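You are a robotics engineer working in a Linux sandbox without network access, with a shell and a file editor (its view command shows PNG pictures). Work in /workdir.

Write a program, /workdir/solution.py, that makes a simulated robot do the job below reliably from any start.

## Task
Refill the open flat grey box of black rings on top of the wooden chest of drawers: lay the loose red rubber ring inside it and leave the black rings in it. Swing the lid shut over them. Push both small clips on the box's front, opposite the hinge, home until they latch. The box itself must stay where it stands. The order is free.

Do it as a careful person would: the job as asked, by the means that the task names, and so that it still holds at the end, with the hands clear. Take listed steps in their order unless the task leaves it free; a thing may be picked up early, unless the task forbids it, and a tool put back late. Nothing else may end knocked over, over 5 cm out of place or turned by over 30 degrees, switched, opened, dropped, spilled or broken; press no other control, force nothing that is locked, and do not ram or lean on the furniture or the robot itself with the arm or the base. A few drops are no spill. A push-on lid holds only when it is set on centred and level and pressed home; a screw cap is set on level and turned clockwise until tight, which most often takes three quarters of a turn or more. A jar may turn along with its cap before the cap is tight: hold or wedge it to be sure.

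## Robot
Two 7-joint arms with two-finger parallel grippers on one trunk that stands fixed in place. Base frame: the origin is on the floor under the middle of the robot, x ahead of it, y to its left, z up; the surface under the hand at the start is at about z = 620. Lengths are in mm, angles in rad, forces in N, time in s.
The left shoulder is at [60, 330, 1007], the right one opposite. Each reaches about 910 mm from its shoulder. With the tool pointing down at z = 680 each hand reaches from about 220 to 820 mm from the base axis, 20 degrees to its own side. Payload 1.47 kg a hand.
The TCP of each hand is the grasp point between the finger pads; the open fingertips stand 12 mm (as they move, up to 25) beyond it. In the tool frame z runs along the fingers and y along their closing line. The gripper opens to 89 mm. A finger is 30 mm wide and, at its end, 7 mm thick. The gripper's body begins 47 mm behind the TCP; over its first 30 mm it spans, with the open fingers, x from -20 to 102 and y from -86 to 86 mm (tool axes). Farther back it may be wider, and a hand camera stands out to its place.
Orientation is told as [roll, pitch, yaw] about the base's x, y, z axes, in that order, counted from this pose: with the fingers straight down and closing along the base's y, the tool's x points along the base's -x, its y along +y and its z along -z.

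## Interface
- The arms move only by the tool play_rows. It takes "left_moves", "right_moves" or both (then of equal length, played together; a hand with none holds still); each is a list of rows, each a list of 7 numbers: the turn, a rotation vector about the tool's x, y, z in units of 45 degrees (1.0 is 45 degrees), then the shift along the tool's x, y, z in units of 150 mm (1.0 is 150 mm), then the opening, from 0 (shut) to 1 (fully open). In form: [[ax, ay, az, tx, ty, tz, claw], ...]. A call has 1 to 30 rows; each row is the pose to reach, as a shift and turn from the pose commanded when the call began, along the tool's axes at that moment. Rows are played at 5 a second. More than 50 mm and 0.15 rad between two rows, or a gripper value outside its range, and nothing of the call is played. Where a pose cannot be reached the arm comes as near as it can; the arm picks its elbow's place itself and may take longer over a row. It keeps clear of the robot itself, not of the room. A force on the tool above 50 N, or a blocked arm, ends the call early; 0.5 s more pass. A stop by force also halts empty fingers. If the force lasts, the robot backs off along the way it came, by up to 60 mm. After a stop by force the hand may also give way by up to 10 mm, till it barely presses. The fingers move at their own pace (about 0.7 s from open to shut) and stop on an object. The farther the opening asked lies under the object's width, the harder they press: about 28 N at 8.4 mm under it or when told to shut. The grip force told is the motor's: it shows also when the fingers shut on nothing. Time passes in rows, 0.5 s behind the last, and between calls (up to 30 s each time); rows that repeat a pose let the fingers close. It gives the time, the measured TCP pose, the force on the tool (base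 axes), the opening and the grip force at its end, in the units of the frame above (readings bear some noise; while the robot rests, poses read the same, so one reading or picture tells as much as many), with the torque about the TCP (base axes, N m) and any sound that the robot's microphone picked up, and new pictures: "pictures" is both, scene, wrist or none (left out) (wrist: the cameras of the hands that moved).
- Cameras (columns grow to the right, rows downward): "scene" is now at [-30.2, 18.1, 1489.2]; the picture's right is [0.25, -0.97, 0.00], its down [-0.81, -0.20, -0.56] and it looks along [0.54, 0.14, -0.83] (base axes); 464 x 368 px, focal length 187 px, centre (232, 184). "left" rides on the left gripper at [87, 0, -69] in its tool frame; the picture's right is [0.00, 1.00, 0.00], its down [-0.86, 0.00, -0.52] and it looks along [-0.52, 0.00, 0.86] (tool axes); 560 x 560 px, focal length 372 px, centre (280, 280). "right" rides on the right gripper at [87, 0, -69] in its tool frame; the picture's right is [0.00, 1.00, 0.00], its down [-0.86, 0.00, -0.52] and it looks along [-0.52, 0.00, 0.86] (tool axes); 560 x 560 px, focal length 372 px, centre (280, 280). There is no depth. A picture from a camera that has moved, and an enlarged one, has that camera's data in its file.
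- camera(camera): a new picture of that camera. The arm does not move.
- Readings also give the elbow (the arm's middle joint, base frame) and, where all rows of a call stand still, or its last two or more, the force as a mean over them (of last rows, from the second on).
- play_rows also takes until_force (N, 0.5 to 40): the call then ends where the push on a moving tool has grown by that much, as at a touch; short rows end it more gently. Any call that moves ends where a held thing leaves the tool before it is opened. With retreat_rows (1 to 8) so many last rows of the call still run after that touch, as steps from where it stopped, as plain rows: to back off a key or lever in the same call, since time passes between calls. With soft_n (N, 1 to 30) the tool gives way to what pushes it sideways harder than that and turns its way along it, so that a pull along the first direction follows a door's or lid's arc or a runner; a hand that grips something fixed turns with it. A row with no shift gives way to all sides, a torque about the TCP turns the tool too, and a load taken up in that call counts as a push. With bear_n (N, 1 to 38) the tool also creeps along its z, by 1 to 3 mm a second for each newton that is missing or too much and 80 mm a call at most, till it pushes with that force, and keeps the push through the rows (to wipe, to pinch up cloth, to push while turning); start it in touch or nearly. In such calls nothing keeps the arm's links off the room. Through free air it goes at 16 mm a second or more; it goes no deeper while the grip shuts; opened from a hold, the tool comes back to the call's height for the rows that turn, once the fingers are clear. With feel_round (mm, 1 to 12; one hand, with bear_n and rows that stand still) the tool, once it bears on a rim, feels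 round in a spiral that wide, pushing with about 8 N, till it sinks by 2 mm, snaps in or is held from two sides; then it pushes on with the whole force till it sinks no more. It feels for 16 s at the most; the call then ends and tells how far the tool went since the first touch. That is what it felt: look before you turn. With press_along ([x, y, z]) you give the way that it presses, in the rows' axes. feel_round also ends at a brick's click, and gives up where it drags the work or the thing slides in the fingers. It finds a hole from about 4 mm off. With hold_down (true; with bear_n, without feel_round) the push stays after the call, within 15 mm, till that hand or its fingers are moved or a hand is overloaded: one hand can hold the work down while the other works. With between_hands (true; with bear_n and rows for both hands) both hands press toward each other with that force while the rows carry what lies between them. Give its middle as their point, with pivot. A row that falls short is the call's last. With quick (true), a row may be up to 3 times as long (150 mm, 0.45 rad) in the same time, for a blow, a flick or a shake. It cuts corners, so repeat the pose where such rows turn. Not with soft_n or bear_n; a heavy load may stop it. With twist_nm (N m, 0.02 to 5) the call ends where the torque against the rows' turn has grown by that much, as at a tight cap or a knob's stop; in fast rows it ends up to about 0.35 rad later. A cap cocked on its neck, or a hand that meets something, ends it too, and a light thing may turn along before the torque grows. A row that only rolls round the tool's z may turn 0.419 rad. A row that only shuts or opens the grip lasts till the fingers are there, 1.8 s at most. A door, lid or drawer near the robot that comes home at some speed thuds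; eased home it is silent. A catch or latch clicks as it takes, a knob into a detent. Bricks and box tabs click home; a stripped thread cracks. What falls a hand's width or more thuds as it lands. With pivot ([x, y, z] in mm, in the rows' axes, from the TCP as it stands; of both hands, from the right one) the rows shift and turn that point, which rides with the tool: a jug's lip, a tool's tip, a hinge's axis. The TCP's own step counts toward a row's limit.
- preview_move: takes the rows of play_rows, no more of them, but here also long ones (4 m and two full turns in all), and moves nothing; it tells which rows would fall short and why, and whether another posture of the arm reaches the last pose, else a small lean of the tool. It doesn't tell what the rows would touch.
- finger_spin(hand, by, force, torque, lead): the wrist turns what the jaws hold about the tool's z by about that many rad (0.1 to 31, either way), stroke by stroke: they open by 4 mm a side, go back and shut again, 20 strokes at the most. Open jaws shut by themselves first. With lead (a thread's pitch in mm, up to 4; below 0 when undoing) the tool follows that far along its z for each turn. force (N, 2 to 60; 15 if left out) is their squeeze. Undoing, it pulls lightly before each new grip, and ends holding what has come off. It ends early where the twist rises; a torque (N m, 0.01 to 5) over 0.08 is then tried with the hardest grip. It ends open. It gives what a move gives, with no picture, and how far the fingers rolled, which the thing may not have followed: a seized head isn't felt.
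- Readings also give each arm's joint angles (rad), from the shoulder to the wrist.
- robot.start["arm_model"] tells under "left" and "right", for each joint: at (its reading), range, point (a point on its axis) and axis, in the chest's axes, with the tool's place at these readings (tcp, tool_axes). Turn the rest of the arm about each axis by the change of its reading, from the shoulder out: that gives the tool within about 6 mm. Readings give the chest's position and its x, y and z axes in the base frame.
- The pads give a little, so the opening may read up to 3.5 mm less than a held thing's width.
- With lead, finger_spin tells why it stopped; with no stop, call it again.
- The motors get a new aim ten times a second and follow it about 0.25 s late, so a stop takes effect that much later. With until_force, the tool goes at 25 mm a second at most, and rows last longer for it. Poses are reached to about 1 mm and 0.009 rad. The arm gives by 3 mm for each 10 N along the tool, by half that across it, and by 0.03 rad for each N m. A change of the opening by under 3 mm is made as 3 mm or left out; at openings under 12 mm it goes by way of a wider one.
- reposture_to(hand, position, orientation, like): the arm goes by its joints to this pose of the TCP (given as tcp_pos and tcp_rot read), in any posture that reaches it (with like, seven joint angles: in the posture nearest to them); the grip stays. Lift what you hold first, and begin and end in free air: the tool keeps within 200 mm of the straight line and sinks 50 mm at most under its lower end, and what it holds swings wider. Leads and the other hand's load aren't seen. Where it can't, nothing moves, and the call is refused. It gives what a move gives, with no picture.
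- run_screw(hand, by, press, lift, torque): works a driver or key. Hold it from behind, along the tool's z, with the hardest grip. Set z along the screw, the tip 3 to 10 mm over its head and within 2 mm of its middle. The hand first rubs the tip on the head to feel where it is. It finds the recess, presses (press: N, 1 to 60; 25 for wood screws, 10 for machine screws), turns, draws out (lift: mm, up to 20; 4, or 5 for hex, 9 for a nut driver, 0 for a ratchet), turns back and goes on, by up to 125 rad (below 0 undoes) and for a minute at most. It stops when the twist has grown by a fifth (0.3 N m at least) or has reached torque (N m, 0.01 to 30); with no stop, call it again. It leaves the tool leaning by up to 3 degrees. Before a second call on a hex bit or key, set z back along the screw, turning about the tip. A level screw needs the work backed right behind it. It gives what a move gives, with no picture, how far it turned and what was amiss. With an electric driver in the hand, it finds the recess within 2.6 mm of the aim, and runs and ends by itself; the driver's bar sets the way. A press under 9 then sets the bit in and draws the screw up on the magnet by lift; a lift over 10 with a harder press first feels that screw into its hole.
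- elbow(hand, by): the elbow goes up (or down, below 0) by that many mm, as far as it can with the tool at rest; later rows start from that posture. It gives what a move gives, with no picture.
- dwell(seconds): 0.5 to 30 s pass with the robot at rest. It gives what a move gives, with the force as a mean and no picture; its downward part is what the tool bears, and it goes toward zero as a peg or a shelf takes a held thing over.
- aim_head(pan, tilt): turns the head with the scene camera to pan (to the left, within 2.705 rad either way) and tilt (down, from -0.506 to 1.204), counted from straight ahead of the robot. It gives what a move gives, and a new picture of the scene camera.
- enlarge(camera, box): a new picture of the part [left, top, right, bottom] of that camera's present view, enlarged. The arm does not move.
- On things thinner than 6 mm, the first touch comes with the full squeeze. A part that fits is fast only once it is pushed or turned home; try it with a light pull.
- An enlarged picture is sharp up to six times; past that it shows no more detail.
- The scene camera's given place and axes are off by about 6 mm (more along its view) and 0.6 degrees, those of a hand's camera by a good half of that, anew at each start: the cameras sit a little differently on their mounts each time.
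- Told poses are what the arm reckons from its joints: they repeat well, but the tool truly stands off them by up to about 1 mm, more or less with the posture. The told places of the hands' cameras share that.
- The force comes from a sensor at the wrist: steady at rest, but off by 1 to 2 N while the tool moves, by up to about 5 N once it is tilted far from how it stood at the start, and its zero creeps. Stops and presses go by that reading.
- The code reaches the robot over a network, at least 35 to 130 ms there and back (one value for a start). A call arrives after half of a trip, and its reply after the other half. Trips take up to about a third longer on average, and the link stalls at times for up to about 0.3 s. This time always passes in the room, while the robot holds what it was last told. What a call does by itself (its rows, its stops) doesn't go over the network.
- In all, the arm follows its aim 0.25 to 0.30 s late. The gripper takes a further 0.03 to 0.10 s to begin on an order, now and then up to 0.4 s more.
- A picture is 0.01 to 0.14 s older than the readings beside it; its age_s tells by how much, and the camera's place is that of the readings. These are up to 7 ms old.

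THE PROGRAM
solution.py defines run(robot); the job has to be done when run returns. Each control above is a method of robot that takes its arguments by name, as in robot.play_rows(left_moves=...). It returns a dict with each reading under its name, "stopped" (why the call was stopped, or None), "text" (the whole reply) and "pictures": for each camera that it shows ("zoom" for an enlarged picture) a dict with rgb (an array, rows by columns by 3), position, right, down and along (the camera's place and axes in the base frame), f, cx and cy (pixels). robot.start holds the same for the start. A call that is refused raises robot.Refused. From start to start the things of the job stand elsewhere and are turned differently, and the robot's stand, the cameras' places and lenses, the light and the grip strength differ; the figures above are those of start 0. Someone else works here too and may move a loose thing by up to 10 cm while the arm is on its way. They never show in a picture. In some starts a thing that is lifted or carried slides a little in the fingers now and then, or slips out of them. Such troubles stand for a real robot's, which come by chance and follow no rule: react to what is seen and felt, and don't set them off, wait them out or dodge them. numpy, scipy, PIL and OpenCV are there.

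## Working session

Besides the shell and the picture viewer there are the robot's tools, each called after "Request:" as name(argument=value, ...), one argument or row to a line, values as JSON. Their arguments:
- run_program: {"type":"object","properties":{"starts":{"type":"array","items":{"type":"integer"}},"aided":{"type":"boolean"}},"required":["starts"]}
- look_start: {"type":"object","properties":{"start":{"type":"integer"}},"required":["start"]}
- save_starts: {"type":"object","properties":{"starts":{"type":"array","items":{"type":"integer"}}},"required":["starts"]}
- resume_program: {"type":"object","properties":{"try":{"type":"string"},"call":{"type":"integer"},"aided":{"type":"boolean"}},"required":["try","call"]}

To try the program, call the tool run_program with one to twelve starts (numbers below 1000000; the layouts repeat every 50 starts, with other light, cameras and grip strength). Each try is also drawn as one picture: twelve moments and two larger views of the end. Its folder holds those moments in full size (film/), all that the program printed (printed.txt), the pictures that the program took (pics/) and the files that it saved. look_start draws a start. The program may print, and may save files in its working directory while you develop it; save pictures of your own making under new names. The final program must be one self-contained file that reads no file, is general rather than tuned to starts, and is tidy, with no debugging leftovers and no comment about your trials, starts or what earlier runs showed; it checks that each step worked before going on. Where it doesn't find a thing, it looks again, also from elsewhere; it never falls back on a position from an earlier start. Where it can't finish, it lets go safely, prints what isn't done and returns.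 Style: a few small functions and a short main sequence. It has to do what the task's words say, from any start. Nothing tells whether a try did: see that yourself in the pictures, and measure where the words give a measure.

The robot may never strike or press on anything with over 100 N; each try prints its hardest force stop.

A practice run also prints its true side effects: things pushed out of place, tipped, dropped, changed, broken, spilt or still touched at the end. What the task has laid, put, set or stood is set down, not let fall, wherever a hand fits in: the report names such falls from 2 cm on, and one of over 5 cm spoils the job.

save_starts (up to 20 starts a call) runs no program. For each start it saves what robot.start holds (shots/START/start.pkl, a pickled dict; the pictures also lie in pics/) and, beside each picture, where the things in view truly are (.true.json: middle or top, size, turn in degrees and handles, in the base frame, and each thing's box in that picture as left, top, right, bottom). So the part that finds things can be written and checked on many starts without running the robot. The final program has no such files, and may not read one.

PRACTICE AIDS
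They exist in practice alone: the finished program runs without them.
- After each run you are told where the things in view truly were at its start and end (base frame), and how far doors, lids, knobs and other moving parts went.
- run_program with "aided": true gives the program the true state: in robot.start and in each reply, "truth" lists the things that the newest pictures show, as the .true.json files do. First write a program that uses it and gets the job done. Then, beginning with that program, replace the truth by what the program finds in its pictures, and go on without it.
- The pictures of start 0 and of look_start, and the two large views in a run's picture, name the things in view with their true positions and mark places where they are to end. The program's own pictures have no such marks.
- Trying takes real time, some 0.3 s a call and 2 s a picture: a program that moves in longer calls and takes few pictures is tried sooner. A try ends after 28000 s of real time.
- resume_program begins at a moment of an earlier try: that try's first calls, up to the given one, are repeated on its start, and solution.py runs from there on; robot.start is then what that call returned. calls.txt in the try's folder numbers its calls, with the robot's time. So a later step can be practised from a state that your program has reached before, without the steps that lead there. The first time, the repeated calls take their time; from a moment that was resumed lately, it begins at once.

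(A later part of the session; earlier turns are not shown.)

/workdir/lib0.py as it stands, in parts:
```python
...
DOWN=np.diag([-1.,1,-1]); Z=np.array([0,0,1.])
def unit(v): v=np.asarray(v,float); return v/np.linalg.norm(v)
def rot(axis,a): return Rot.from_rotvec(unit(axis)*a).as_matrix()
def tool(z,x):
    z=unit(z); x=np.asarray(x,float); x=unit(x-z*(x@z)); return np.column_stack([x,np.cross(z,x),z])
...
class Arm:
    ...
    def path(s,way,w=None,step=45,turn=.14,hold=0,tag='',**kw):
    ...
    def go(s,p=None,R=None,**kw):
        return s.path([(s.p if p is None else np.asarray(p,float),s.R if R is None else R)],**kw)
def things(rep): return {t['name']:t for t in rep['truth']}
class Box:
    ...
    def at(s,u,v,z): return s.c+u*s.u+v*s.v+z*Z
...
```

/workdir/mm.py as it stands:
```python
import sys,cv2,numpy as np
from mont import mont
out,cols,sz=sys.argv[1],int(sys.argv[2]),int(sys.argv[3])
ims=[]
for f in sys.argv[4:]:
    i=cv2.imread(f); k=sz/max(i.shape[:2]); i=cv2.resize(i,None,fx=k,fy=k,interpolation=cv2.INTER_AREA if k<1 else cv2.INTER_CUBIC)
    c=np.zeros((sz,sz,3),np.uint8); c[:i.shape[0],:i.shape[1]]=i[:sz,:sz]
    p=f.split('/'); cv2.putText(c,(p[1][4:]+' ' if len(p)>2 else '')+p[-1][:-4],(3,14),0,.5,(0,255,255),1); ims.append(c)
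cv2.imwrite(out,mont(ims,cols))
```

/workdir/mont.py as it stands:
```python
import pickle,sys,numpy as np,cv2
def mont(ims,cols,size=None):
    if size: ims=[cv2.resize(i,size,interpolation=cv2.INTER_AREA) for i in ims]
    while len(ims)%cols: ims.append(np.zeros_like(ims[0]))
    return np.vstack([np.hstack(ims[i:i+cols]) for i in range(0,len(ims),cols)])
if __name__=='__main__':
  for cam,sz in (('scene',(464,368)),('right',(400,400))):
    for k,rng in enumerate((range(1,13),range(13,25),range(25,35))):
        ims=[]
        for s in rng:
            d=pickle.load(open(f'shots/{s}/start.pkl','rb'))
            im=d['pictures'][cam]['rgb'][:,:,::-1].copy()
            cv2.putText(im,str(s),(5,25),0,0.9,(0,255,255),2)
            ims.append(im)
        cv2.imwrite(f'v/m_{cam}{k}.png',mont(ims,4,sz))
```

View /workdir/v/a.png

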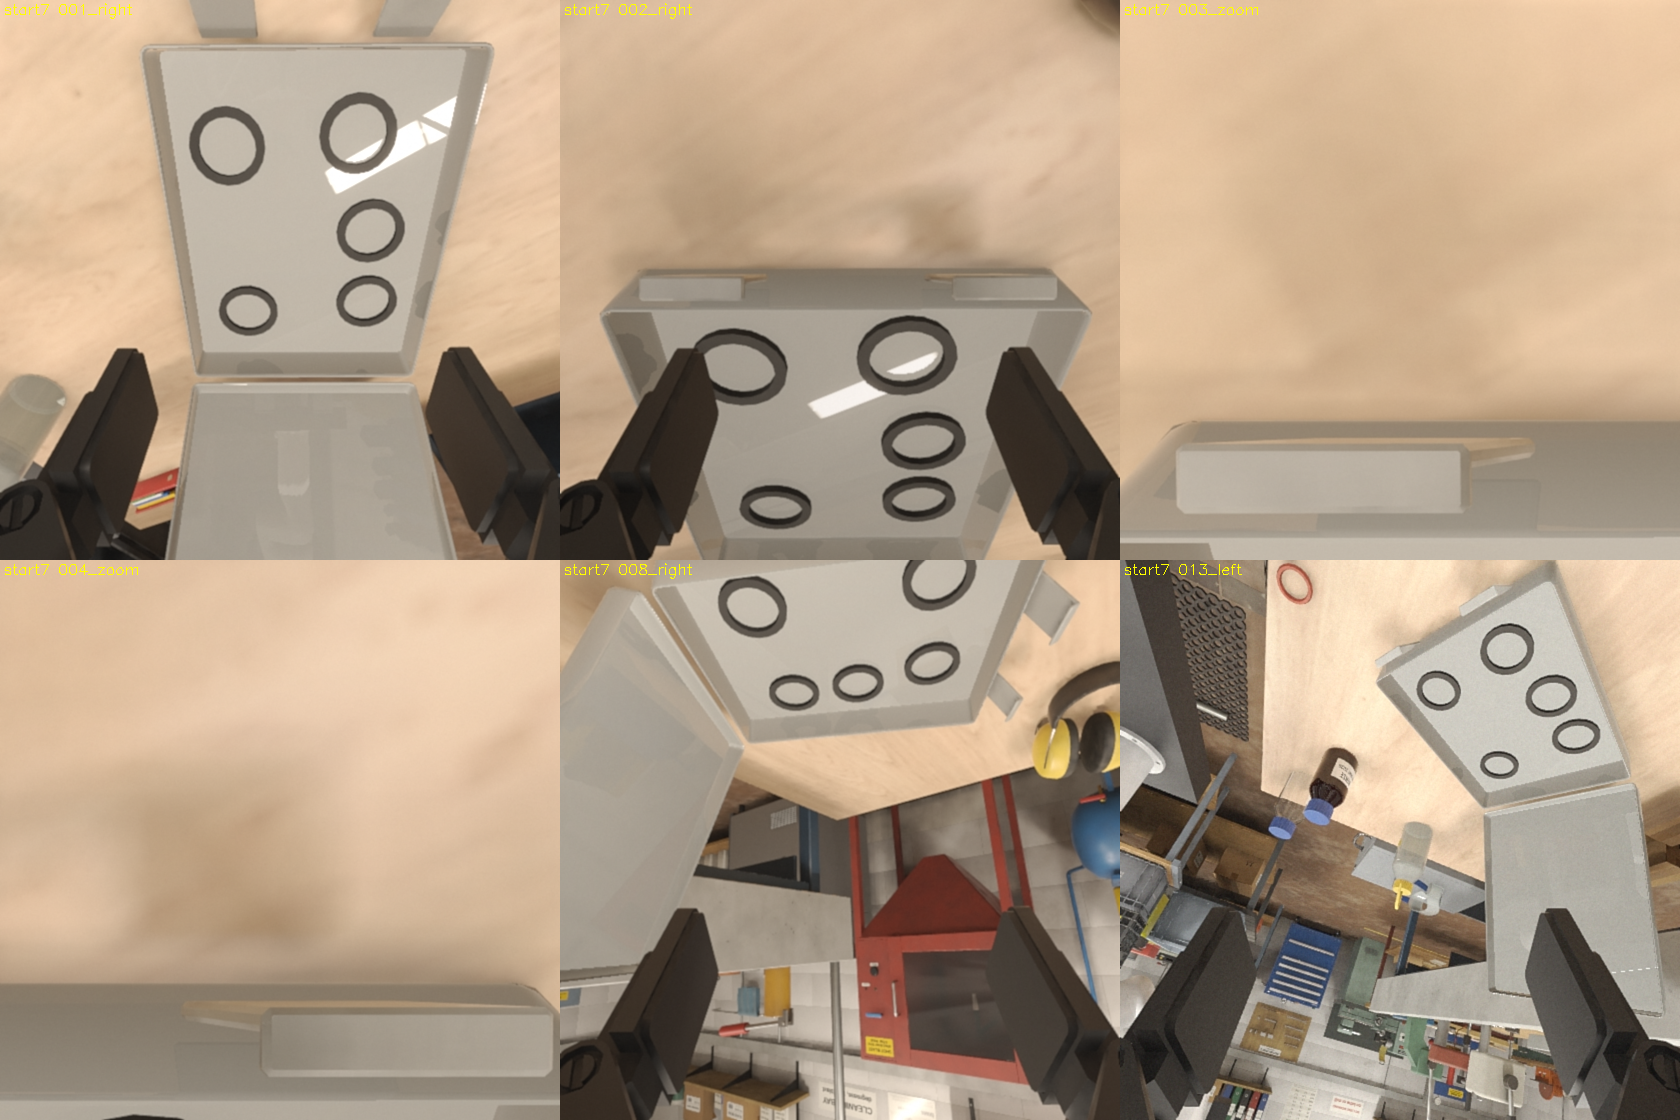

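```bash
cd /workdir; cat > tools.py <<'E'
import json,pickle,numpy as np,cv2
from lib0 import *
def load(f):
    d=json.load(open(f[:-4]+'.json')); d={k:(np.array(v) if isinstance(v,list) else v) for k,v in d.items()}
    d['rgb']=cv2.imread(f)[:,:,::-1].copy(); return d
def proj(c,P):
    D=np.asarray(P,float)-np.array(c['position']); z=D@np.array(c['along'])
    return np.stack([c['cx']+c['f']*(D@np.array(c['right']))/z,c['cy']+c['f']*(D@np.array(c['down']))/z],-1)
def ray(c,x,y): return unit(np.array(c['along'])+np.array(c['right'])*(x-c['cx'])/c['f']+np.array(c['down'])*(y-c['cy'])/c['f'])
def onz(c,x,y,z): d=ray(c,x,y); o=np.array(c['position']); return o+d*(z-o[2])/d[2]
def tri(obs):
    A=np.zeros((3,3));b=np.zeros(3)
    for c,x,y in obs:
        d=ray(c,x,y);M=np.eye(3)-np.outer(d,d);A+=M;b+=M@np.array(c['position'])
    return np.linalg.solve(A,b)
def truth(s):
    T={}
    for c in ['scene','right','left']:
        for t in json.load(open(f'shots/{s}/pics/000_{c}.true.json'))['things']: T[t['name']]=t
    return T
def start(s): return pickle.load(open(f'shots/{s}/start.pkl','rb'))
E
cat > t.py <<'E'
from tools import *
B=Box(truth(7))
def loc(p): return np.round([(p-B.c)@B.u,(p-B.c)@B.v,p[2]-620],1)
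a=load('runs/003_start7/pics/001_right.png');b=load('runs/003_start7/pics/002_right.png');c=load('runs/003_start7/pics/008_right.png')
for x,y in [(227,145),(358,132),(371,230),(367,300),(248,310)]: print('ring',loc(onz(a,x,y,628)))
print('outer dia',np.linalg.norm(onz(a,190,145,630)-onz(a,264,145,630)))
for x,y in [(142,45),(494,44),(194,374),(415,374)]: print('rim',loc(onz(a,x,y,660)))
print(loc(tri([(a,142,45),(b,41,313)])),loc(tri([(a,494,44),(b,532,313)])))
def seg(im,cam,p,q,col):
    P=proj(cam,np.array([p,q])); cv2.line(im,tuple((P[0]*3*16).astype(int)),tuple((P[1]*3*16).astype(int)),col,1,cv2.LINE_AA,4)
im=cv2.resize(c['rgb'][:,:,::-1],None,fx=3,fy=3,interpolation=cv2.INTER_CUBIC)
th=np.radians(110)
def lid(r,v,n): return B.at(159-r*np.cos(th)+n*np.sin(th),v,40+r*np.sin(th)+n*np.cos(th))
for n,col in((0,(0,0,255)),(14,(255,0,0))):
  C=[lid(4,-120,n),lid(314,-120,n),lid(314,120,n),lid(4,120,n)]
  for i in range(4): seg(im,c,C[i],C[(i+1)%4],col)
C=[B.at(155,120,40),B.at(-155,120,40),B.at(-155,-120,40),B.at(155,-120,40)]
for i in range(4): seg(im,c,C[i],C[(i+1)%4],(0,255,0))
cv2.imwrite('v/a.png',im[:1400])
for s in (0,1,2,20):
    T=truth(s);Bx=Box(T)
    for n in ('seal box lid','seal box left clip','seal box right clip'):
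        t=T[n]; print(s,n,[np.round([(np.array(p)-Bx.c)@Bx.u,(np.array(p)-Bx.c)@Bx.v,p[2]-620],1) for p in (t['pivot'],t['centre'],t['handles'][0])])
E
python3 t.py
```

```text
ring [-83.7 -65.7   8. ]
ring [-93.6  41.8   8. ]
ring [-7.3 63.   8. ]
ring [71.7 68.6  8. ]
ring [ 84.3 -56.3   8. ]
outer dia 60.969127312137886
rim [-153.3 -112.4   40. ]
rim [-153.1  119.1   40. ]
rim [ 145.7 -114.9   40. ]
rim [145.9 122.5  40. ]
[-152.9 -111.4   40.6] [-153.1  118.3   41.4]
0 seal box lid [array([158.9,  -0.4,  40. ]), array([212.6,  -0.6, 192. ]), array([239. ,  -0.9, 347. ])]
0 seal box left clip [array([-160.3,   60. ,   22. ]), array([-173.3,   59.7,   44. ]), array([-180.,   60.,   54.])]
0 seal box right clip [array([-160.3,  -60.4,   22. ]), array([-173.7,  -59.8,   44. ]), array([-180. ,  -60.4,   54. ])]
1 seal box lid [array([158.3,   0.6,  40. ]), array([232.7,   1. , 183. ]), array([280.7,   0.7, 333. ])]
1 seal box left clip [array([-160.2,   58.9,   22. ]), array([-174.1,   58.7,   44. ]), array([-179.9,   58.7,   54. ])]
1 seal box right clip [array([-160.3,  -61.3,   22. ]), array([-173.3,  -61. ,   44. ]), array([-180. ,  -61.5,   54. ])]
2 seal box lid [array([159.5,   0.6,  40. ]), array([224.1,   0.7, 187. ]), array([262.2,   0.4, 341. ])]
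2 seal box left clip [array([-159.8,   59. ,   22. ]), array([-173.4,   59.3,   44. ]), array([-179.7,   59.7,   54. ])]
2 seal box right clip [array([-159.3,  -60.2,   22. ]), array([-172.8,  -60. ,   44. ]), array([-179.5,  -61. ,   54. ])]
20 seal box lid [array([158.3,   0.6,  40. ]), array([232.7,   1. , 183. ]), array([280.2,   1.5, 333. ])]
20 seal box left clip [array([-160.2,   58.9,   22. ]), array([-174.1,   58.7,   44. ]), array([-179.9,   58.7,   54. ])]
20 seal box right clip [array([-160.3,  -61.3,   22. ]), array([-173.3,  -61. ,   44. ]), array([-180. ,  -61.5,   54. ])]
```

View /workdir/v/a.png

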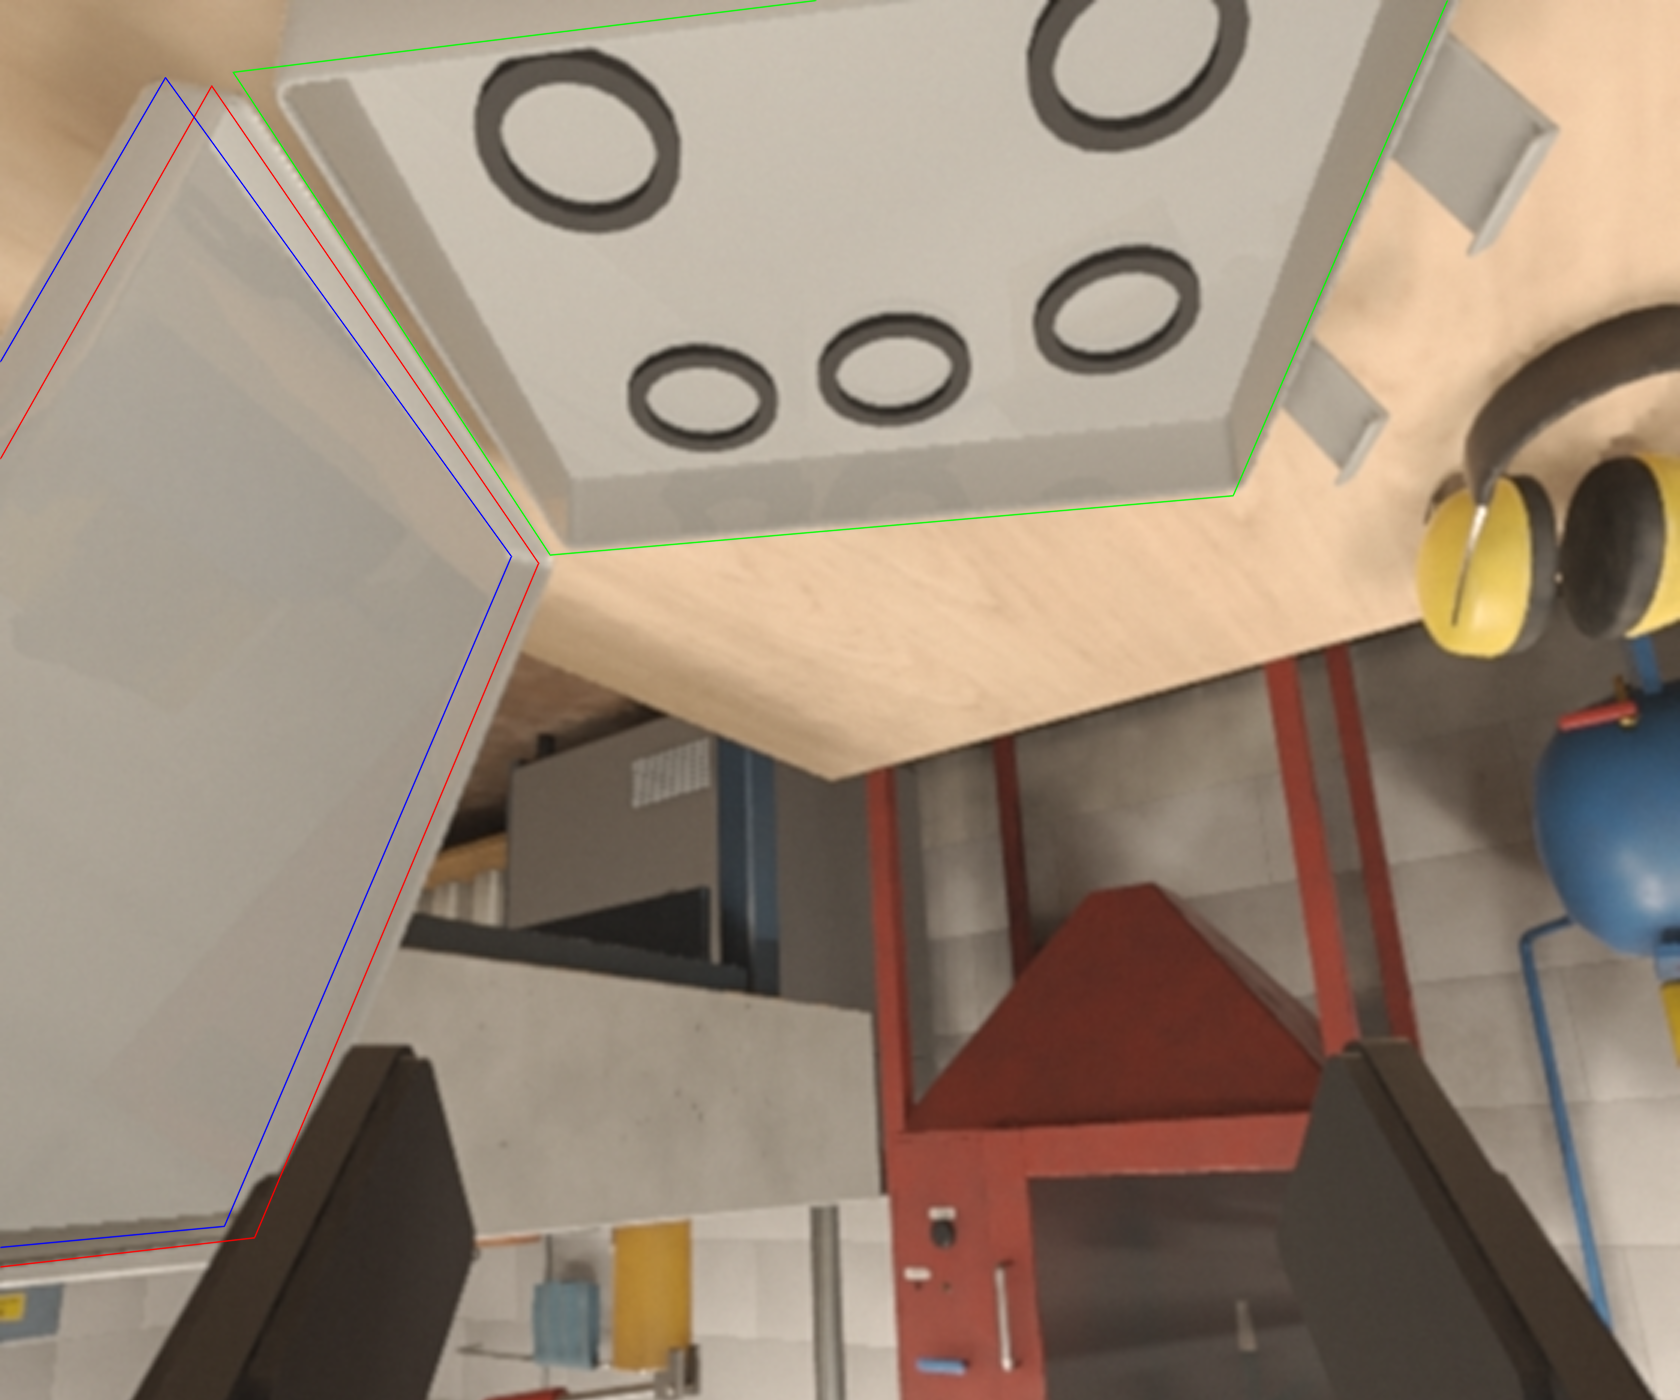

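```bash
cd /workdir; cat > kin.py <<'E'
from tools import *
from scipy.optimize import least_squares
AM=start(0)['arm_model']
class Kin:
    def __init__(s,hand,am=AM):
        m=am[hand]; s.q0=np.array(m['at']); s.rng=np.array(m['range']); s.pt=np.array(m['point'])+[0,0,1007]; s.ax=np.array([unit(a) for a in m['axis']])
        s.tcp=np.array(m['tcp'])+[0,0,1007]; s.R0=np.array(m['tool_axes']).T
    def fk(s,q,full=False):
        R=np.eye(3);t=np.zeros(3);P=[];A=[]
        Rs=Rot.from_rotvec(s.ax*(q-s.q0)[:,None]).as_matrix()
        for i in range(7):
            P.append(R@s.pt[i]+t);A.append(R@s.ax[i])
            t=t+R@(s.pt[i]-Rs[i]@s.pt[i]);R=R@Rs[i]
        p=R@s.tcp+t
        return (p,R@s.R0,np.array(P),np.array(A)) if full else (p,R@s.R0)
    def ik(s,p,R,q,it=60):
        q=np.array(q,float)
        for _ in range(it):
            pp,RR,P,A=s.fk(q,True)
            e=np.r_[(p-pp)/300,Rot.from_matrix(R@RR.T).as_rotvec()]
            if np.linalg.norm(e)<1e-4: break
            J=np.vstack([np.cross(A,pp-P).T/300,A.T])
            dq=J.T@np.linalg.solve(J@J.T+1e-3*np.eye(6),e)
            dq*=min(1,.2/np.abs(dq).max())
            q=np.clip(q+dq,s.rng[:,0],s.rng[:,1])
        return q,np.linalg.norm(e[:3])*300,np.linalg.norm(e[3:])
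    def follow(s,q,way,step=40,turn=.12):
        p,R=s.fk(q);out=[]
        for P,Q in way:
            rv=Rot.from_matrix(R.T@Q).as_rotvec();n=int(max(1,np.linalg.norm(P-p)/step,np.linalg.norm(rv)/turn))
            worst=0
            for k in range(1,n+1):
                q,e,a=s.ik(p+(P-p)*k/n,R@Rot.from_rotvec(rv*k/n).as_matrix(),q); worst=max(worst,e+300*a)
            out.append((q,worst));p,R=P,Q
        return out
if __name__=='__main__':
    K=Kin('right'); print(K.fk(np.array([0.97, 0.545, -0.445, 1.609, 0.258, 1.049, -2.162])))
    d=start(7);B=Box(truth(7));D=rot(Z,B.yaw)@DOWN
    Rs=tool(B.d(0,1,-1),B.d(0,-1,-1))
    for q,w in K.follow(np.array(d['right_joint angles']),[(B.at(-60,-20,260),D),(B.at(-170,0,110),D),(B.at(-170,0,300),D),(B.at(0,-230,330),Rs)]): print(np.round(q,2),w)
E
python3 kin.py; python3 mm.py v/a.png 2 900 shots/7/pics/000_{scene,left}.png
```

```text
(array([547.71498073,  11.62773262, 879.57612025]), array([[-8.63683663e-01,  5.04034472e-01, -8.53538159e-04],
       [ 5.04035050e-01,  8.63678957e-01, -2.86479269e-03],
       [-7.06631819e-04, -2.90511556e-03, -9.99995957e-01]]))
[ 0.98  0.55 -0.46  1.61  0.27  1.05 -2.17] 0.03662658911851516
[ 1.12  0.74 -0.35  1.76  0.37  0.71 -2.05] 0.029725261898861682
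[ 1.19  0.44 -0.47  1.65  0.22  1.11 -1.96] 0.03901589047089207
[ 1.69 -1.97 -1.26  2.49 -1.53  1.29 -3.05] 47.613869145929534
```

View /workdir/v/a.png

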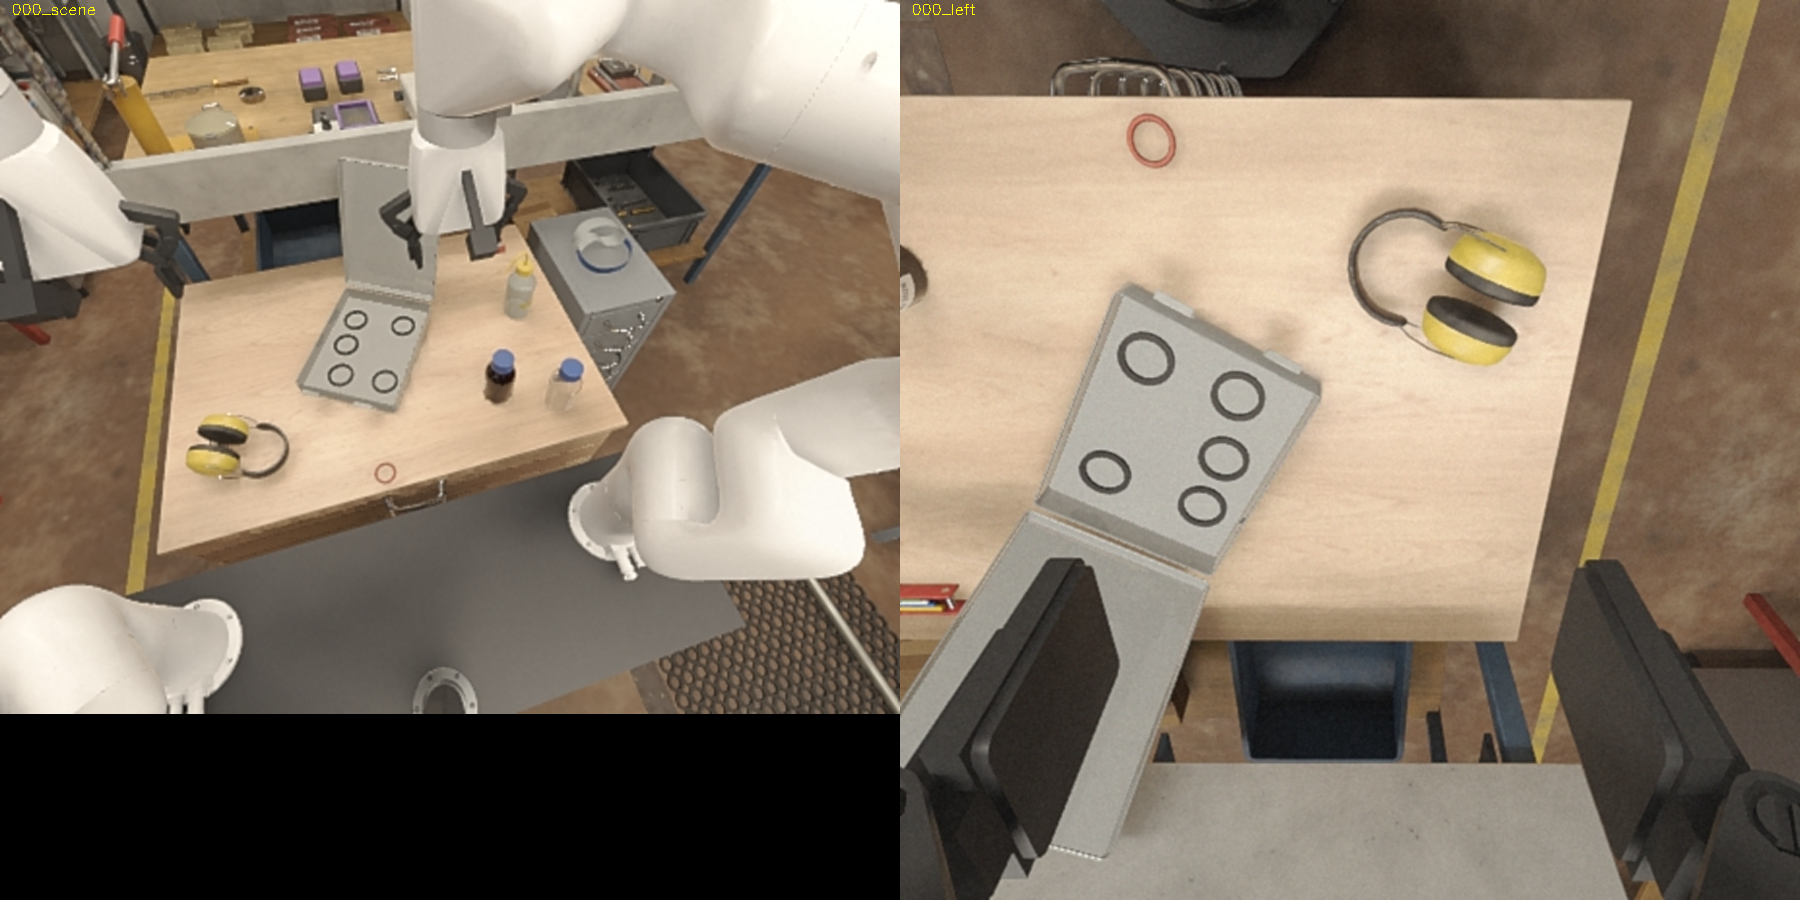

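```bash
cd /workdir; cat > t.py <<'E'
from kin import *
K=Kin('right')
def lidp(B,th,r,v,n):
    th=np.radians(th); return B.at(159-r*np.cos(th)+n*np.sin(th),v,40+r*np.sin(th)+n*np.cos(th))
def fork(B,th,dip,swing):
    th=np.radians(th);dip=np.radians(dip);sw=np.radians(swing)
    z=B.d(np.sin(sw)*np.cos(dip),np.cos(sw)*np.cos(dip),-np.sin(dip))
    return tool(z,B.d(-np.cos(th),0,np.sin(th)))
for s in (7,0,20,27,23):
  d=start(s);B=Box(truth(s))
  for r in (200,260):
   for dip,sw in ((0,20),(20,20),(30,30),(20,0)):
    q=np.array(d['right_joint angles'])
    way=[(np.array([450,-280,1020.]),rot(Z,-1.3)@DOWN),(np.array([520,-280,1000.]),rot(Z,-2.2)@DOWN),(lidp(B,110,r+40,-200,7),fork(B,100,dip,sw))]+[(lidp(B,t,r,-105,7),fork(B,min(t,100),dip,sw)) for t in (110,90,70,50,30,10)]
    o=K.follow(q,way)
    print(s,r,dip,sw,[int(w) for q,w in o],np.round(o[3][0],1),np.round(o[-1][0],1))
E
python3 t.py
```

```text
7 200 0 20 [0, 0, 0, 0, 0, 0, 41, 243, 445] [ 0.2  0.8 -0.3  1.8  2.5  1.3 -2.5] [ 1.9  1.5 -0.8  2.5  3.1  1.3 -3.1]
7 200 20 20 [0, 0, 0, 0, 0, 0, 0, 37, 188] [ 0.3  0.7 -0.3  1.8  2.2  0.9 -2.2] [ 2.   1.8 -1.   2.4  3.1  1.2 -3.1]
7 200 30 30 [0, 0, 0, 0, 0, 0, 0, 0, 38] [ 0.4  0.7 -0.3  1.7  2.2  0.5 -2.1] [ 2.1  1.8 -1.1  2.3  3.1  0.9 -3.1]
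7 200 20 0 [0, 0, 0, 0, 0, 0, 9, 0, 162] [ 0.2  0.8 -0.3  1.6  1.8  1.2 -2.1] [ 1.7  1.8 -1.   2.4  3.1  1.7 -3.1]
7 260 0 20 [0, 0, 0, 0, 0, 1, 36, 270, 477] [ 0.3  0.8 -0.4  1.8  2.4  1.2 -2.4] [ 2.2  1.6 -0.7  2.6  3.1  1.1 -3.1]
7 260 20 20 [0, 0, 0, 0, 0, 0, 4, 31, 193] [ 0.3  0.7 -0.4  1.7  2.1  0.8 -2.1] [ 2.2  1.8 -0.9  2.5  3.1  1.  -3.1]
7 260 30 30 [0, 0, 0, 0, 0, 0, 0, 0, 18] [ 0.4  0.6 -0.3  1.7  2.   0.5 -1.9] [ 2.4  1.9 -1.   2.4  3.1  0.8 -2.8]
7 260 20 0 [0, 0, 0, 0, 0, 0, 7, 0, 175] [ 0.2  0.8 -0.3  1.5  1.7  1.2 -2. ] [ 1.9  1.7 -1.   2.5  3.1  1.6 -3.1]
0 200 0 20 [0, 0, 0, 0, 0, 0, 41, 187, 330] [ 0.2  1.3  0.2  0.9  2.2  0.7 -2.5] [ 1.8  2.  -1.2  1.8  3.1  0.9 -3.1]
0 200 20 20 [0, 0, 0, 0, 0, 0, 0, 0, 86] [ 0.2  1.2  0.3  0.9  1.6  0.3 -1.9] [ 1.8  1.9 -1.3  1.8  3.1  0.9 -3.1]
0 200 30 30 [0, 0, 0, 0, 0, 0, 0, 0, 0] [ 0.3  1.2  0.2  0.9  1.2  0.1 -1.3] [ 0.2  1.4  0.8  1.7  0.2 -0.9 -2.6]
0 200 20 0 [0, 0, 0, 1, 819, 993, 1034, 1063, 1105] [ 0.1  1.6  0.7  0.4  0.6  0.7 -1.4] [ 0.9  2.1  0.5 -0.1  0.6  2.4 -2. ]
0 260 0 20 [0, 0, 0, 0, 0, 0, 40, 200, 316] [ 0.2  1.2  0.2  0.9  2.1  0.7 -2.3] [ 2.1  2.1 -1.2  1.9  3.1  0.8 -3.1]
0 260 20 20 [0, 0, 0, 0, 0, 0, 0, 0, 87] [ 0.2  1.2  0.2  0.8  1.4  0.4 -1.6] [ 1.9  1.9 -1.2  1.9  3.1  0.8 -3.1]
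0 260 30 30 [0, 0, 0, 0, 0, 0, 0, 0, 0] [ 0.3  1.2  0.1  0.9  1.   0.2 -1. ] [ 0.4  1.2  0.6  1.8  0.3 -1.  -2.4]
0 260 20 0 [0, 0, 0, 14, 1238, 45, 1771, 1379, 1283] [ 0.1  1.6  1.   0.3  0.2  0.8 -1.2] [-3.1 -2.   2.1 -0.1  1.8 -1.2 -3.1]
20 200 0 20 [0, 0, 0, 0, 0, 0, 0, 156, 361] [-0.   1.1 -0.2  1.4  2.3  1.2 -2.3] [ 1.4  1.6 -0.8  2.3  3.1  1.5 -3.1]
20 200 20 20 [0, 0, 0, 0, 0, 0, 0, 0, 159] [ 0.1  1.  -0.2  1.3  2.   0.8 -2. ] [ 1.6  1.8 -1.1  2.2  3.1  1.3 -3.1]
20 200 30 30 [0, 0, 0, 0, 0, 0, 0, 0, 33] [ 0.1  0.9 -0.2  1.3  1.8  0.5 -1.8] [ 1.7  1.9 -1.2  2.2  3.1  1.1 -3.1]
20 200 20 0 [0, 0, 0, 0, 0, 0, 16, 0, 131] [-0.1  1.2 -0.2  1.   1.6  1.2 -1.9] [ 1.3  1.9 -1.2  2.1  3.1  1.8 -3.1]
20 260 0 20 [0, 0, 0, 0, 0, 0, 0, 171, 403] [ 0.   1.  -0.2  1.3  2.2  1.1 -2.2] [ 1.7  1.5 -0.8  2.5  3.1  1.5 -3.1]
20 260 20 20 [0, 0, 0, 0, 0, 0, 2, 0, 169] [ 0.1  0.9 -0.2  1.3  1.8  0.8 -1.9] [ 1.8  1.8 -1.   2.4  3.1  1.3 -3.1]
20 260 30 30 [0, 0, 0, 0, 0, 0, 0, 0, 29] [ 0.1  0.9 -0.2  1.3  1.7  0.5 -1.6] [ 1.9  1.8 -1.1  2.3  3.1  1.  -3.1]
20 260 20 0 [0, 0, 0, 0, 0, 0, 30, 0, 141] [-0.1  1.2 -0.2  0.8  1.6  1.2 -1.7] [ 1.6  1.8 -1.1  2.3  3.1  1.8 -3.1]
27 200 0 20 [0, 0, 0, 0, 0, 0, 37, 266, 512] [ 0.2  0.8 -0.4  2.   2.4  1.5 -2.5] [ 1.8  1.3 -0.6  2.8  3.1  1.5 -3.1]
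27 200 20 20 [0, 0, 0, 0, 0, 2, 0, 74, 257] [ 0.3  0.6 -0.4  2.   2.2  1.  -2.3] [ 2.1  1.7 -0.8  2.7  3.1  1.3 -3.1]
27 200 30 30 [0, 0, 0, 0, 0, 0, 0, 0, 99] [ 0.4  0.5 -0.4  2.   2.2  0.6 -2.2] [ 2.3  1.8 -0.9  2.6  3.1  1.  -3.1]
27 200 20 0 [0, 0, 0, 0, 0, 0, 25, 0, 213] [ 0.1  0.7 -0.3  1.8  1.8  1.3 -2.2] [ 1.7  1.7 -0.9  2.6  3.1  1.9 -3.1]
27 260 0 20 [0, 0, 0, 0, 0, 4, 30, 308, 572] [ 0.2  0.7 -0.4  2.   2.3  1.4 -2.4] [ 2.2  1.2 -0.6  2.9  3.1  1.3 -3.1]
27 260 20 20 [0, 0, 0, 0, 0, 0, 48, 71, 269] [ 0.3  0.5 -0.4  1.9  2.   0.9 -2.2] [ 2.4  1.7 -0.8  2.7  3.1  1.1 -3.1]
27 260 30 30 [0, 0, 0, 0, 0, 0, 144, 0, 51] [ 0.4  0.5 -0.4  1.9  2.   0.6 -2. ] [ 2.9  2.1 -0.7  2.6  3.1  0.7 -2.4]
27 260 20 0 [0, 0, 0, 0, 0, 0, 96, 0, 239] [ 0.1  0.7 -0.4  1.7  1.7  1.3 -2.1] [ 2.   1.6 -0.8  2.7  3.1  1.7 -3.1]
23 200 0 20 [0, 0, 0, 0, 0, 0, 12, 189, 367] [ 0.1  1.  -0.1  1.4  2.4  1.1 -2.4] [ 1.7  1.7 -0.9  2.2  3.1  1.3 -3.1]
23 200 20 20 [0, 0, 0, 0, 0, 0, 0, 0, 132] [ 0.2  1.  -0.1  1.3  2.   0.7 -2.1] [ 1.7  1.9 -1.1  2.1  3.1  1.1 -3.1]
23 200 30 30 [0, 0, 0, 0, 0, 0, 0, 0, 0] [ 0.2  0.9 -0.1  1.3  1.9  0.4 -1.9] [ 1.8  1.8 -1.2  2.1  3.   0.9 -3.1]
23 200 20 0 [0, 0, 0, 0, 0, 0, 5, 0, 113] [ 0.   1.1 -0.1  1.1  1.6  1.  -1.9] [ 1.5  1.9 -1.2  2.1  3.1  1.6 -3.1]
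23 260 0 20 [0, 0, 0, 0, 0, 0, 5, 205, 395] [ 0.1  1.  -0.2  1.3  2.3  1.  -2.3] [ 2.   1.8 -0.9  2.3  3.1  1.1 -3.1]
23 260 20 20 [0, 0, 0, 0, 0, 0, 0, 0, 136] [ 0.2  0.9 -0.2  1.3  1.9  0.7 -1.9] [ 1.9  1.8 -1.1  2.2  3.1  1.  -3.1]
23 260 30 30 [0, 0, 0, 0, 0, 0, 0, 0, 0] [ 0.2  0.9 -0.1  1.3  1.7  0.4 -1.6] [ 2.   1.8 -1.2  2.1  3.   0.8 -3.1]
23 260 20 0 [0, 0, 0, 0, 0, 0, 12, 0, 120] [ 0.   1.1 -0.2  0.9  1.6  1.1 -1.7] [ 1.7  1.8 -1.1  2.2  3.1  1.6 -3.1]
```

```bash
cd /workdir; cat >> lib0.py <<'E'
def lidp(B,th,r,v,n):
    th=np.radians(th); return B.at(159-r*np.cos(th)+n*np.sin(th),v,40+r*np.sin(th)+n*np.cos(th))
def fork(B,th,dip,swing):
    th=np.radians(th);dip=np.radians(dip);sw=np.radians(swing)
    z=B.d(np.sin(sw)*np.cos(dip),np.cos(sw)*np.cos(dip),-np.sin(dip))
    return tool(z,B.d(-np.cos(th),0,np.sin(th)))
def state(rep):
    T=things(rep); print('   TRUTH',{k[5:]:(T[k].get('now') if 'now' in T[k] else (T[k]['centre'],T[k]['yaw'],T[k]['tilt'])) for k in T if 'seal' in k})
E
sed -i "s/extra=\[l for l in rep\['text'\].split('\\\\n') if not l.startswith(('left_','right_',/extra=[l for l in rep['text'].split('\\\\n') if not l.startswith(('left_','right_','left joints','right joints',/" lib0.py
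cat > e1.py <<'E'
def run(robot):
    T=things(robot.start); B=Box(T)
    L=Arm(robot,'left'); R=Arm(robot,'right')
    R.path([(np.array([450,-280,1020.]),rot(Z,-1.3)@DOWN),(np.array([520,-280,1000.]),rot(Z,-2.2)@DOWN),(lidp(B,110,260,-200,7),fork(B,100,30,20))],pictures='both')
    state(R.go(lidp(B,110,240,-105,7),fork(B,100,30,20),step=20,pictures='both',until_force=10))
    for t in (100,90,80,70,60):
        state(R.go(lidp(B,t,240,-105,7),fork(B,min(t,100),30,20),step=10,pictures='scene',hold=3))
    for t in (65,70):
        state(R.go(lidp(B,t,240,-105,7),fork(B,min(t,100),30,20),step=10,pictures='both',hold=3))
    for t in (60,50,40):
        state(R.go(lidp(B,t,240,-105,7),fork(B,min(t,100),30,20),step=10,pictures='both',hold=3))
E
cat lib0.py e1.py > solution.py
```

```text
(no output)
```

Request:
run_program(
  starts=[7],
  aided=true,
)

```text
start 7: the program ran to its end; ended at 32 s after 12 calls; force stops 0; side effects: seal box lid is still touched; picture: runs/004_start7/film.png
truly, at the start (base frame, mm): silicone seal middle [286.0, 22.0, 623.0], turned -102.0 degrees; seal box middle [610.0, 0.0, 640.0], turned -120.0 degrees; seal box lid middle [812.0, -116.0, 803.0], turned to 110.0 degrees (shut 0.0, open 110.0); seal box left clip middle [490.0, 139.0, 664.0], turned to 30.0 degrees (shut 0.0, open 80.0); seal box right clip middle [430.0, 35.0, 664.0], turned to 30.0 degrees (shut 0.0, open 80.0); cap middle [410.0, -270.0, 749.0], turned 140.0 degrees
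truly, at the end (base frame, mm): silicone seal middle [286.0, 22.0, 623.0], turned -102.0 degrees; seal box middle [611.0, 1.0, 640.0], turned -120.0 degrees; seal box lid middle [642.0, -17.0, 762.0], turned to 32.0 degrees (shut 0.0, open 110.0); seal box left clip middle [490.0, 138.0, 664.0], turned to 30.0 degrees (shut 0.0, open 80.0); seal box right clip middle [431.0, 34.0, 664.0], turned to 30.0 degrees (shut 0.0, open 80.0); shaft seal middle [506.0, -19.0, 626.0], turned -123.0 degrees; shaft seal middle [659.0, -96.0, 626.0], turned -127.0 degrees; shaft seal middle [551.0, 80.0, 626.0], turned -116.0 degrees; shaft seal middle [638.0, 55.0, 626.0], turned -117.0 degrees; reagent bottle middle [410.0, -270.0, 688.0], turned 140.0 degrees; shaft seal middle [711.0, 20.0, 626.0], turned -125.0 degrees; top sheet stock chest drawer middle [541.0, -30.0, 532.0], slid to 0.0 (shut 0.0, open 613.0); wash bottle middle [630.0, -391.0, 725.0], turned -70.0 degrees; cap middle [350.0, -400.0, 749.0], turned 90.0 degrees; second sheet stock chest drawer middle [541.0, -30.0, 431.0], slid to 0.0 (shut 0.0, open 613.0); sample bottle middle [350.0, -400.0, 688.0], turned 90.0 degrees
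truly, parts that move: seal box lid turns from 0 (shut) to 110 (open) degrees: 110 at the start, 32 to 110 on the way, 32 at the end; seal box left clip turns from 0 (shut) to 80 (open) degrees: 30 at the start, 30 to 30 on the way, 30 at the end; seal box right clip turns from 0 (shut) to 80 (open) degrees: 30 at the start, 30 to 30 on the way, 30 at the end; counting scale pan slides from -3 (shut) to 14 (open) mm: 0 at the start, 0 to 0 on the way, 0 at the end; battery charger switch turns from 0 (shut) to 90 (open) degrees: 0 at the start, 0 to 0 on the way, 0 at the end; top sheet stock chest drawer slides from 0 (shut) to 613 (open) mm: 0 at the start, 0 to 0 on the way, 0 at the end; second sheet stock chest drawer slides from 0 (shut) to 613 (open) mm: 0 at the start, 0 to 0 on the way, 0 at the end
2.0, 623.0], -102.0, 0), 'box': ([610.0, 0.0, 640.0], -120.0, 0), 'box lid': 64.4, 'box left clip': 30.0, 'box right clip': 30.0, ' seal': ([551.0, 80.0, 626.0], -116.0, 0)}
 right t 21.4 p [ 596.8 -113.2  871.6] err [0.3 0.3 0.3] 0.006 F [ 0.2  1.  -0.7] T [0.05, 0.01, 0.05] w 88.9 0.1 q [1.03, 0.332, -0.721, 2.26, 2.361, 0.609, -3.058] stop None []
   TRUTH {'one seal': ([286.0, 22.0, 623.0], -102.0, 0), 'box': ([610.0, 0.0, 640.0], -120.0, 0), 'box lid': 51.6, 'box left clip': 30.0, 'box right clip': 30.0, ' seal': ([551.0, 80.0, 626.0], -116.0, 0)}
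 right t 23.1 p [ 612.6 -122.8  880.3] err [-0.3  0.1 -0.2] 0.006 F [ 0.8  0.4 -1.5] T [0.06, -0.03, 0.08] w 88.9 0.0 q [0.983, 0.34, -0.709, 2.22, 2.286, 0.609, -2.901] stop None []
   TRUTH {'one seal': ([286.0, 22.0, 623.0], -102.0, 0), 'box': ([610.0, 0.0, 640.0], -120.0, 0), 'box lid': 56.1, 'box left clip': 30.0, 'box right clip': 30.0, ' seal': ([551.0, 80.0, 626.0], -116.0, 0)}
 right t 24.9 p [ 629.4 -133.   888.2] err [-0.4 -0.3  0.3] 0.006 F [-0.3 -0.6 -0.4] T [0.12, -0.03, 0.15] w 88.9 0.0 q [0.929, 0.356, -0.696, 2.178, 2.215, 0.628, -2.728] stop None []
   TRUTH {'one seal': ([286.0, 22.0, 623.0], -102.0, 0), 'box': ([611.0, 1.0, 640.0], -120.0, 0), 'box lid': 61.3, 'box left clip': 30.0, 'box right clip': 30.0, ' seal': ([551.0, 80.0, 626.0], -116.0, 0)}
 right t 27.1 p [ 597.4 -113.5  871.2] err [ 0.9 -0.  -0.1] 0.002 F [ 0.4  0.5 -0.7] T [0.04, 0.04, 0.09] w 88.9 0.1 q [1.021, 0.332, -0.714, 2.258, 2.356, 0.611, -3.06] stop None []
   TRUTH {'one seal': ([286.0, 22.0, 623.0], -102.0, 0), 'box': ([611.0, 1.0, 640.0], -120.0, 0), 'box lid': 51.5, 'box left clip': 30.0, 'box right clip': 30.0, ' seal': ([551.0, 80.0, 626.0], -116.0, 0)}
 right t 29.3 p [566.  -96.1 848. ] err [-0.2 -0.1 -0.4] 0.007 F [ 0.   0.8 -0.9] T [0.06, 0.0, 0.06] w 88.9 0.0 q [1.573, 0.641, -1.204, 2.382, 2.487, 0.846, -3.054] stop None []
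   TRUTH {'one seal': ([286.0, 22.0, 623.0], -102.0, 0), 'box': ([611.0, 1.0, 640.0], -120.0, 0), 'box lid': 41.8, 'box left clip': 30.0, 'box right clip': 30.0, ' seal': ([711.0, 20.0, 626.0], -125.0, 0)}
 right t 31.5 p [540.1 -81.  819.7] err [ 0.2 -0.2  0.1] 0.004 F [ 0.2  0.8 -1.2] T [0.05, 0.0, 0.06] w 88.9 0.1 q [1.773, 0.981, -1.283, 2.464, 2.653, 1.021, -3.061] stop None []
   TRUTH {'one seal': ([286.0, 22.0, 623.0], -102.0, 0), 'box': ([611.0, 1.0, 640.0], -120.0, 0), 'box lid': 32.0, 'box left clip': 30.0, 'box right clip': 30.0, ' seal': ([711.0, 20.0, 626.0], -125.0, 0)}
```

```bash
cd /workdir; cut -c1-210 runs/004_start7/printed.txt | head -14; ls runs/004_start7/pics | grep png | tr '\n' ' '; python3 mm.py v/a.png 3 560 runs/004_start7/pics/{001_right,002_right,002_scene,009_right,012_right,012_scene}.png
```

```text
 right t 5.9 p [ 730.4 -301.1  902. ] err [-0.  -0.6  0.1] 0.004 F [ 0.8  0.5 -0.6] T [0.05, 0.01, 0.06] w 88.9 0.0 q [0.216, 0.513, -0.379, 1.852, 1.759, 0.813, -1.948] stop None []
 right t 10.4 p [ 772.1 -213.6  882.8] err [ 0.1  1.2 -0.3] 0.005 F [ 0.8  0.3 -0.5] T [0.05, 0.02, 0.08] w 88.9 0.1 q [0.307, 0.658, -0.298, 1.67, 1.859, 0.667, -1.916] stop None []
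   TRUTH {'one seal': ([286.0, 22.0, 623.0], -102.0, 0), 'box': ([610.0, 0.0, 640.0], -120.0, 0), 'box lid': 110.0, 'box left clip': 30.0, 'box right clip': 30.0, ' seal': ([551.0, 80.0, 626.0], -116.0, 0)}
 right t 12.6 p [ 736.6 -195.8  894.3] err [-0.7 -1.1 -0.8] 0.004 F [ 1.1 -0.3 -0.7] T [0.07, 0.07, 0.1] w 88.9 0.0 q [0.351, 0.536, -0.283, 1.815, 1.897, 0.62, -1.965] stop None []
   TRUTH {'one seal': ([286.0, 22.0, 623.0], -102.0, 0), 'box': ([610.0, 0.0, 640.0], -120.0, 0), 'box lid': 105.1, 'box left clip': 30.0, 'box right clip': 30.0, ' seal': ([551.0, 80.0, 626.0], -116.0, 0)}
 right t 14.8 p [ 701.5 -173.5  900.6] err [0.2 0.4 0.6] 0.007 F [ 0.9  0.3 -0.5] T [0.04, 0.02, 0.06] w 88.9 0.5 q [0.417, 0.435, -0.279, 1.939, 1.976, 0.565, -2.224] stop None []
   TRUTH {'one seal': ([286.0, 22.0, 623.0], -102.0, 0), 'box': ([610.0, 0.0, 640.0], -120.0, 0), 'box lid': 94.8, 'box left clip': 30.0, 'box right clip': 30.0, ' seal': ([551.0, 80.0, 626.0], -116.0, 0)}
 right t 17.0 p [ 665.7 -153.1  897.2] err [ 0.6 -0.1 -0.4] 0.007 F [ 0.8  0.6 -0.7] T [0.04, 0.0, 0.05] w 88.9 0.0 q [0.476, 0.356, -0.279, 2.056, 2.096, 0.548, -2.527] stop None []
   TRUTH {'one seal': ([286.0, 22.0, 623.0], -102.0, 0), 'box': ([610.0, 0.0, 640.0], -120.0, 0), 'box lid': 84.7, 'box left clip': 30.0, 'box right clip': 30.0, ' seal': ([551.0, 80.0, 626.0], -116.0, 0)}
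 right t 19.2 p [ 629.2 -132.3  888. ] err [-0.6  0.4  0.1] 0.003 F [ 0.4  0.6 -0.7] T [0.05, 0.01, 0.06] w 88.9 0.1 q [0.55, 0.297, -0.284, 2.154, 2.218, 0.515, -2.836] stop None []
   TRUTH {'one seal': ([286.0, 22.0, 623.0], -102.0, 0), 'box': ([610.0, 0.0, 640.0], -120.0, 0), 'box lid': 64.4, 'box left clip': 30.0, 'box right clip': 30.0, ' seal': ([551.0, 80.0, 626.0], -116.0, 0)}
 right t 21.4 p [ 596.8 -113.2  871.6] err [0.3 0.3 0.3] 0.006 F [ 0.2  1.  -0.7] T [0.05, 0.01, 0.05] w 88.9 0.1 q [1.03, 0.332, -0.721, 2.26, 2.361, 0.609, -3.058] stop None []
   TRUTH {'one seal': ([286.0, 22.0, 623.0], -102.0, 0), 'box': ([610.0, 0.0, 640.0], -120.0, 0), 'box lid': 51.6, 'box left clip': 30.0, 'box right clip': 30.0, ' seal': ([551.0, 80.0, 626.0], -116.0, 0)}
 right t 23.1 p [ 612.6 -122.8  880.3] err [-0.3  0.1 -0.2] 0.006 F [ 0.8  0.4 -1.5] T [0.06, -0.03, 0.08] w 88.9 0.0 q [0.983, 0.34, -0.709, 2.22, 2.286, 0.609, -2.901] stop None []
000_left.png 000_right.png 000_scene.png 001_right.png 001_scene.png 002_right.png 002_scene.png 003_scene.png 004_scene.png 005_scene.png 006_scene.png 007_scene.png 008_right.png 008_scene.png 009_right.png 009_scene.png 010_right.png 010_scene.png 011_right.png 011_scene.png 012_right.png 012_scene.png 
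```

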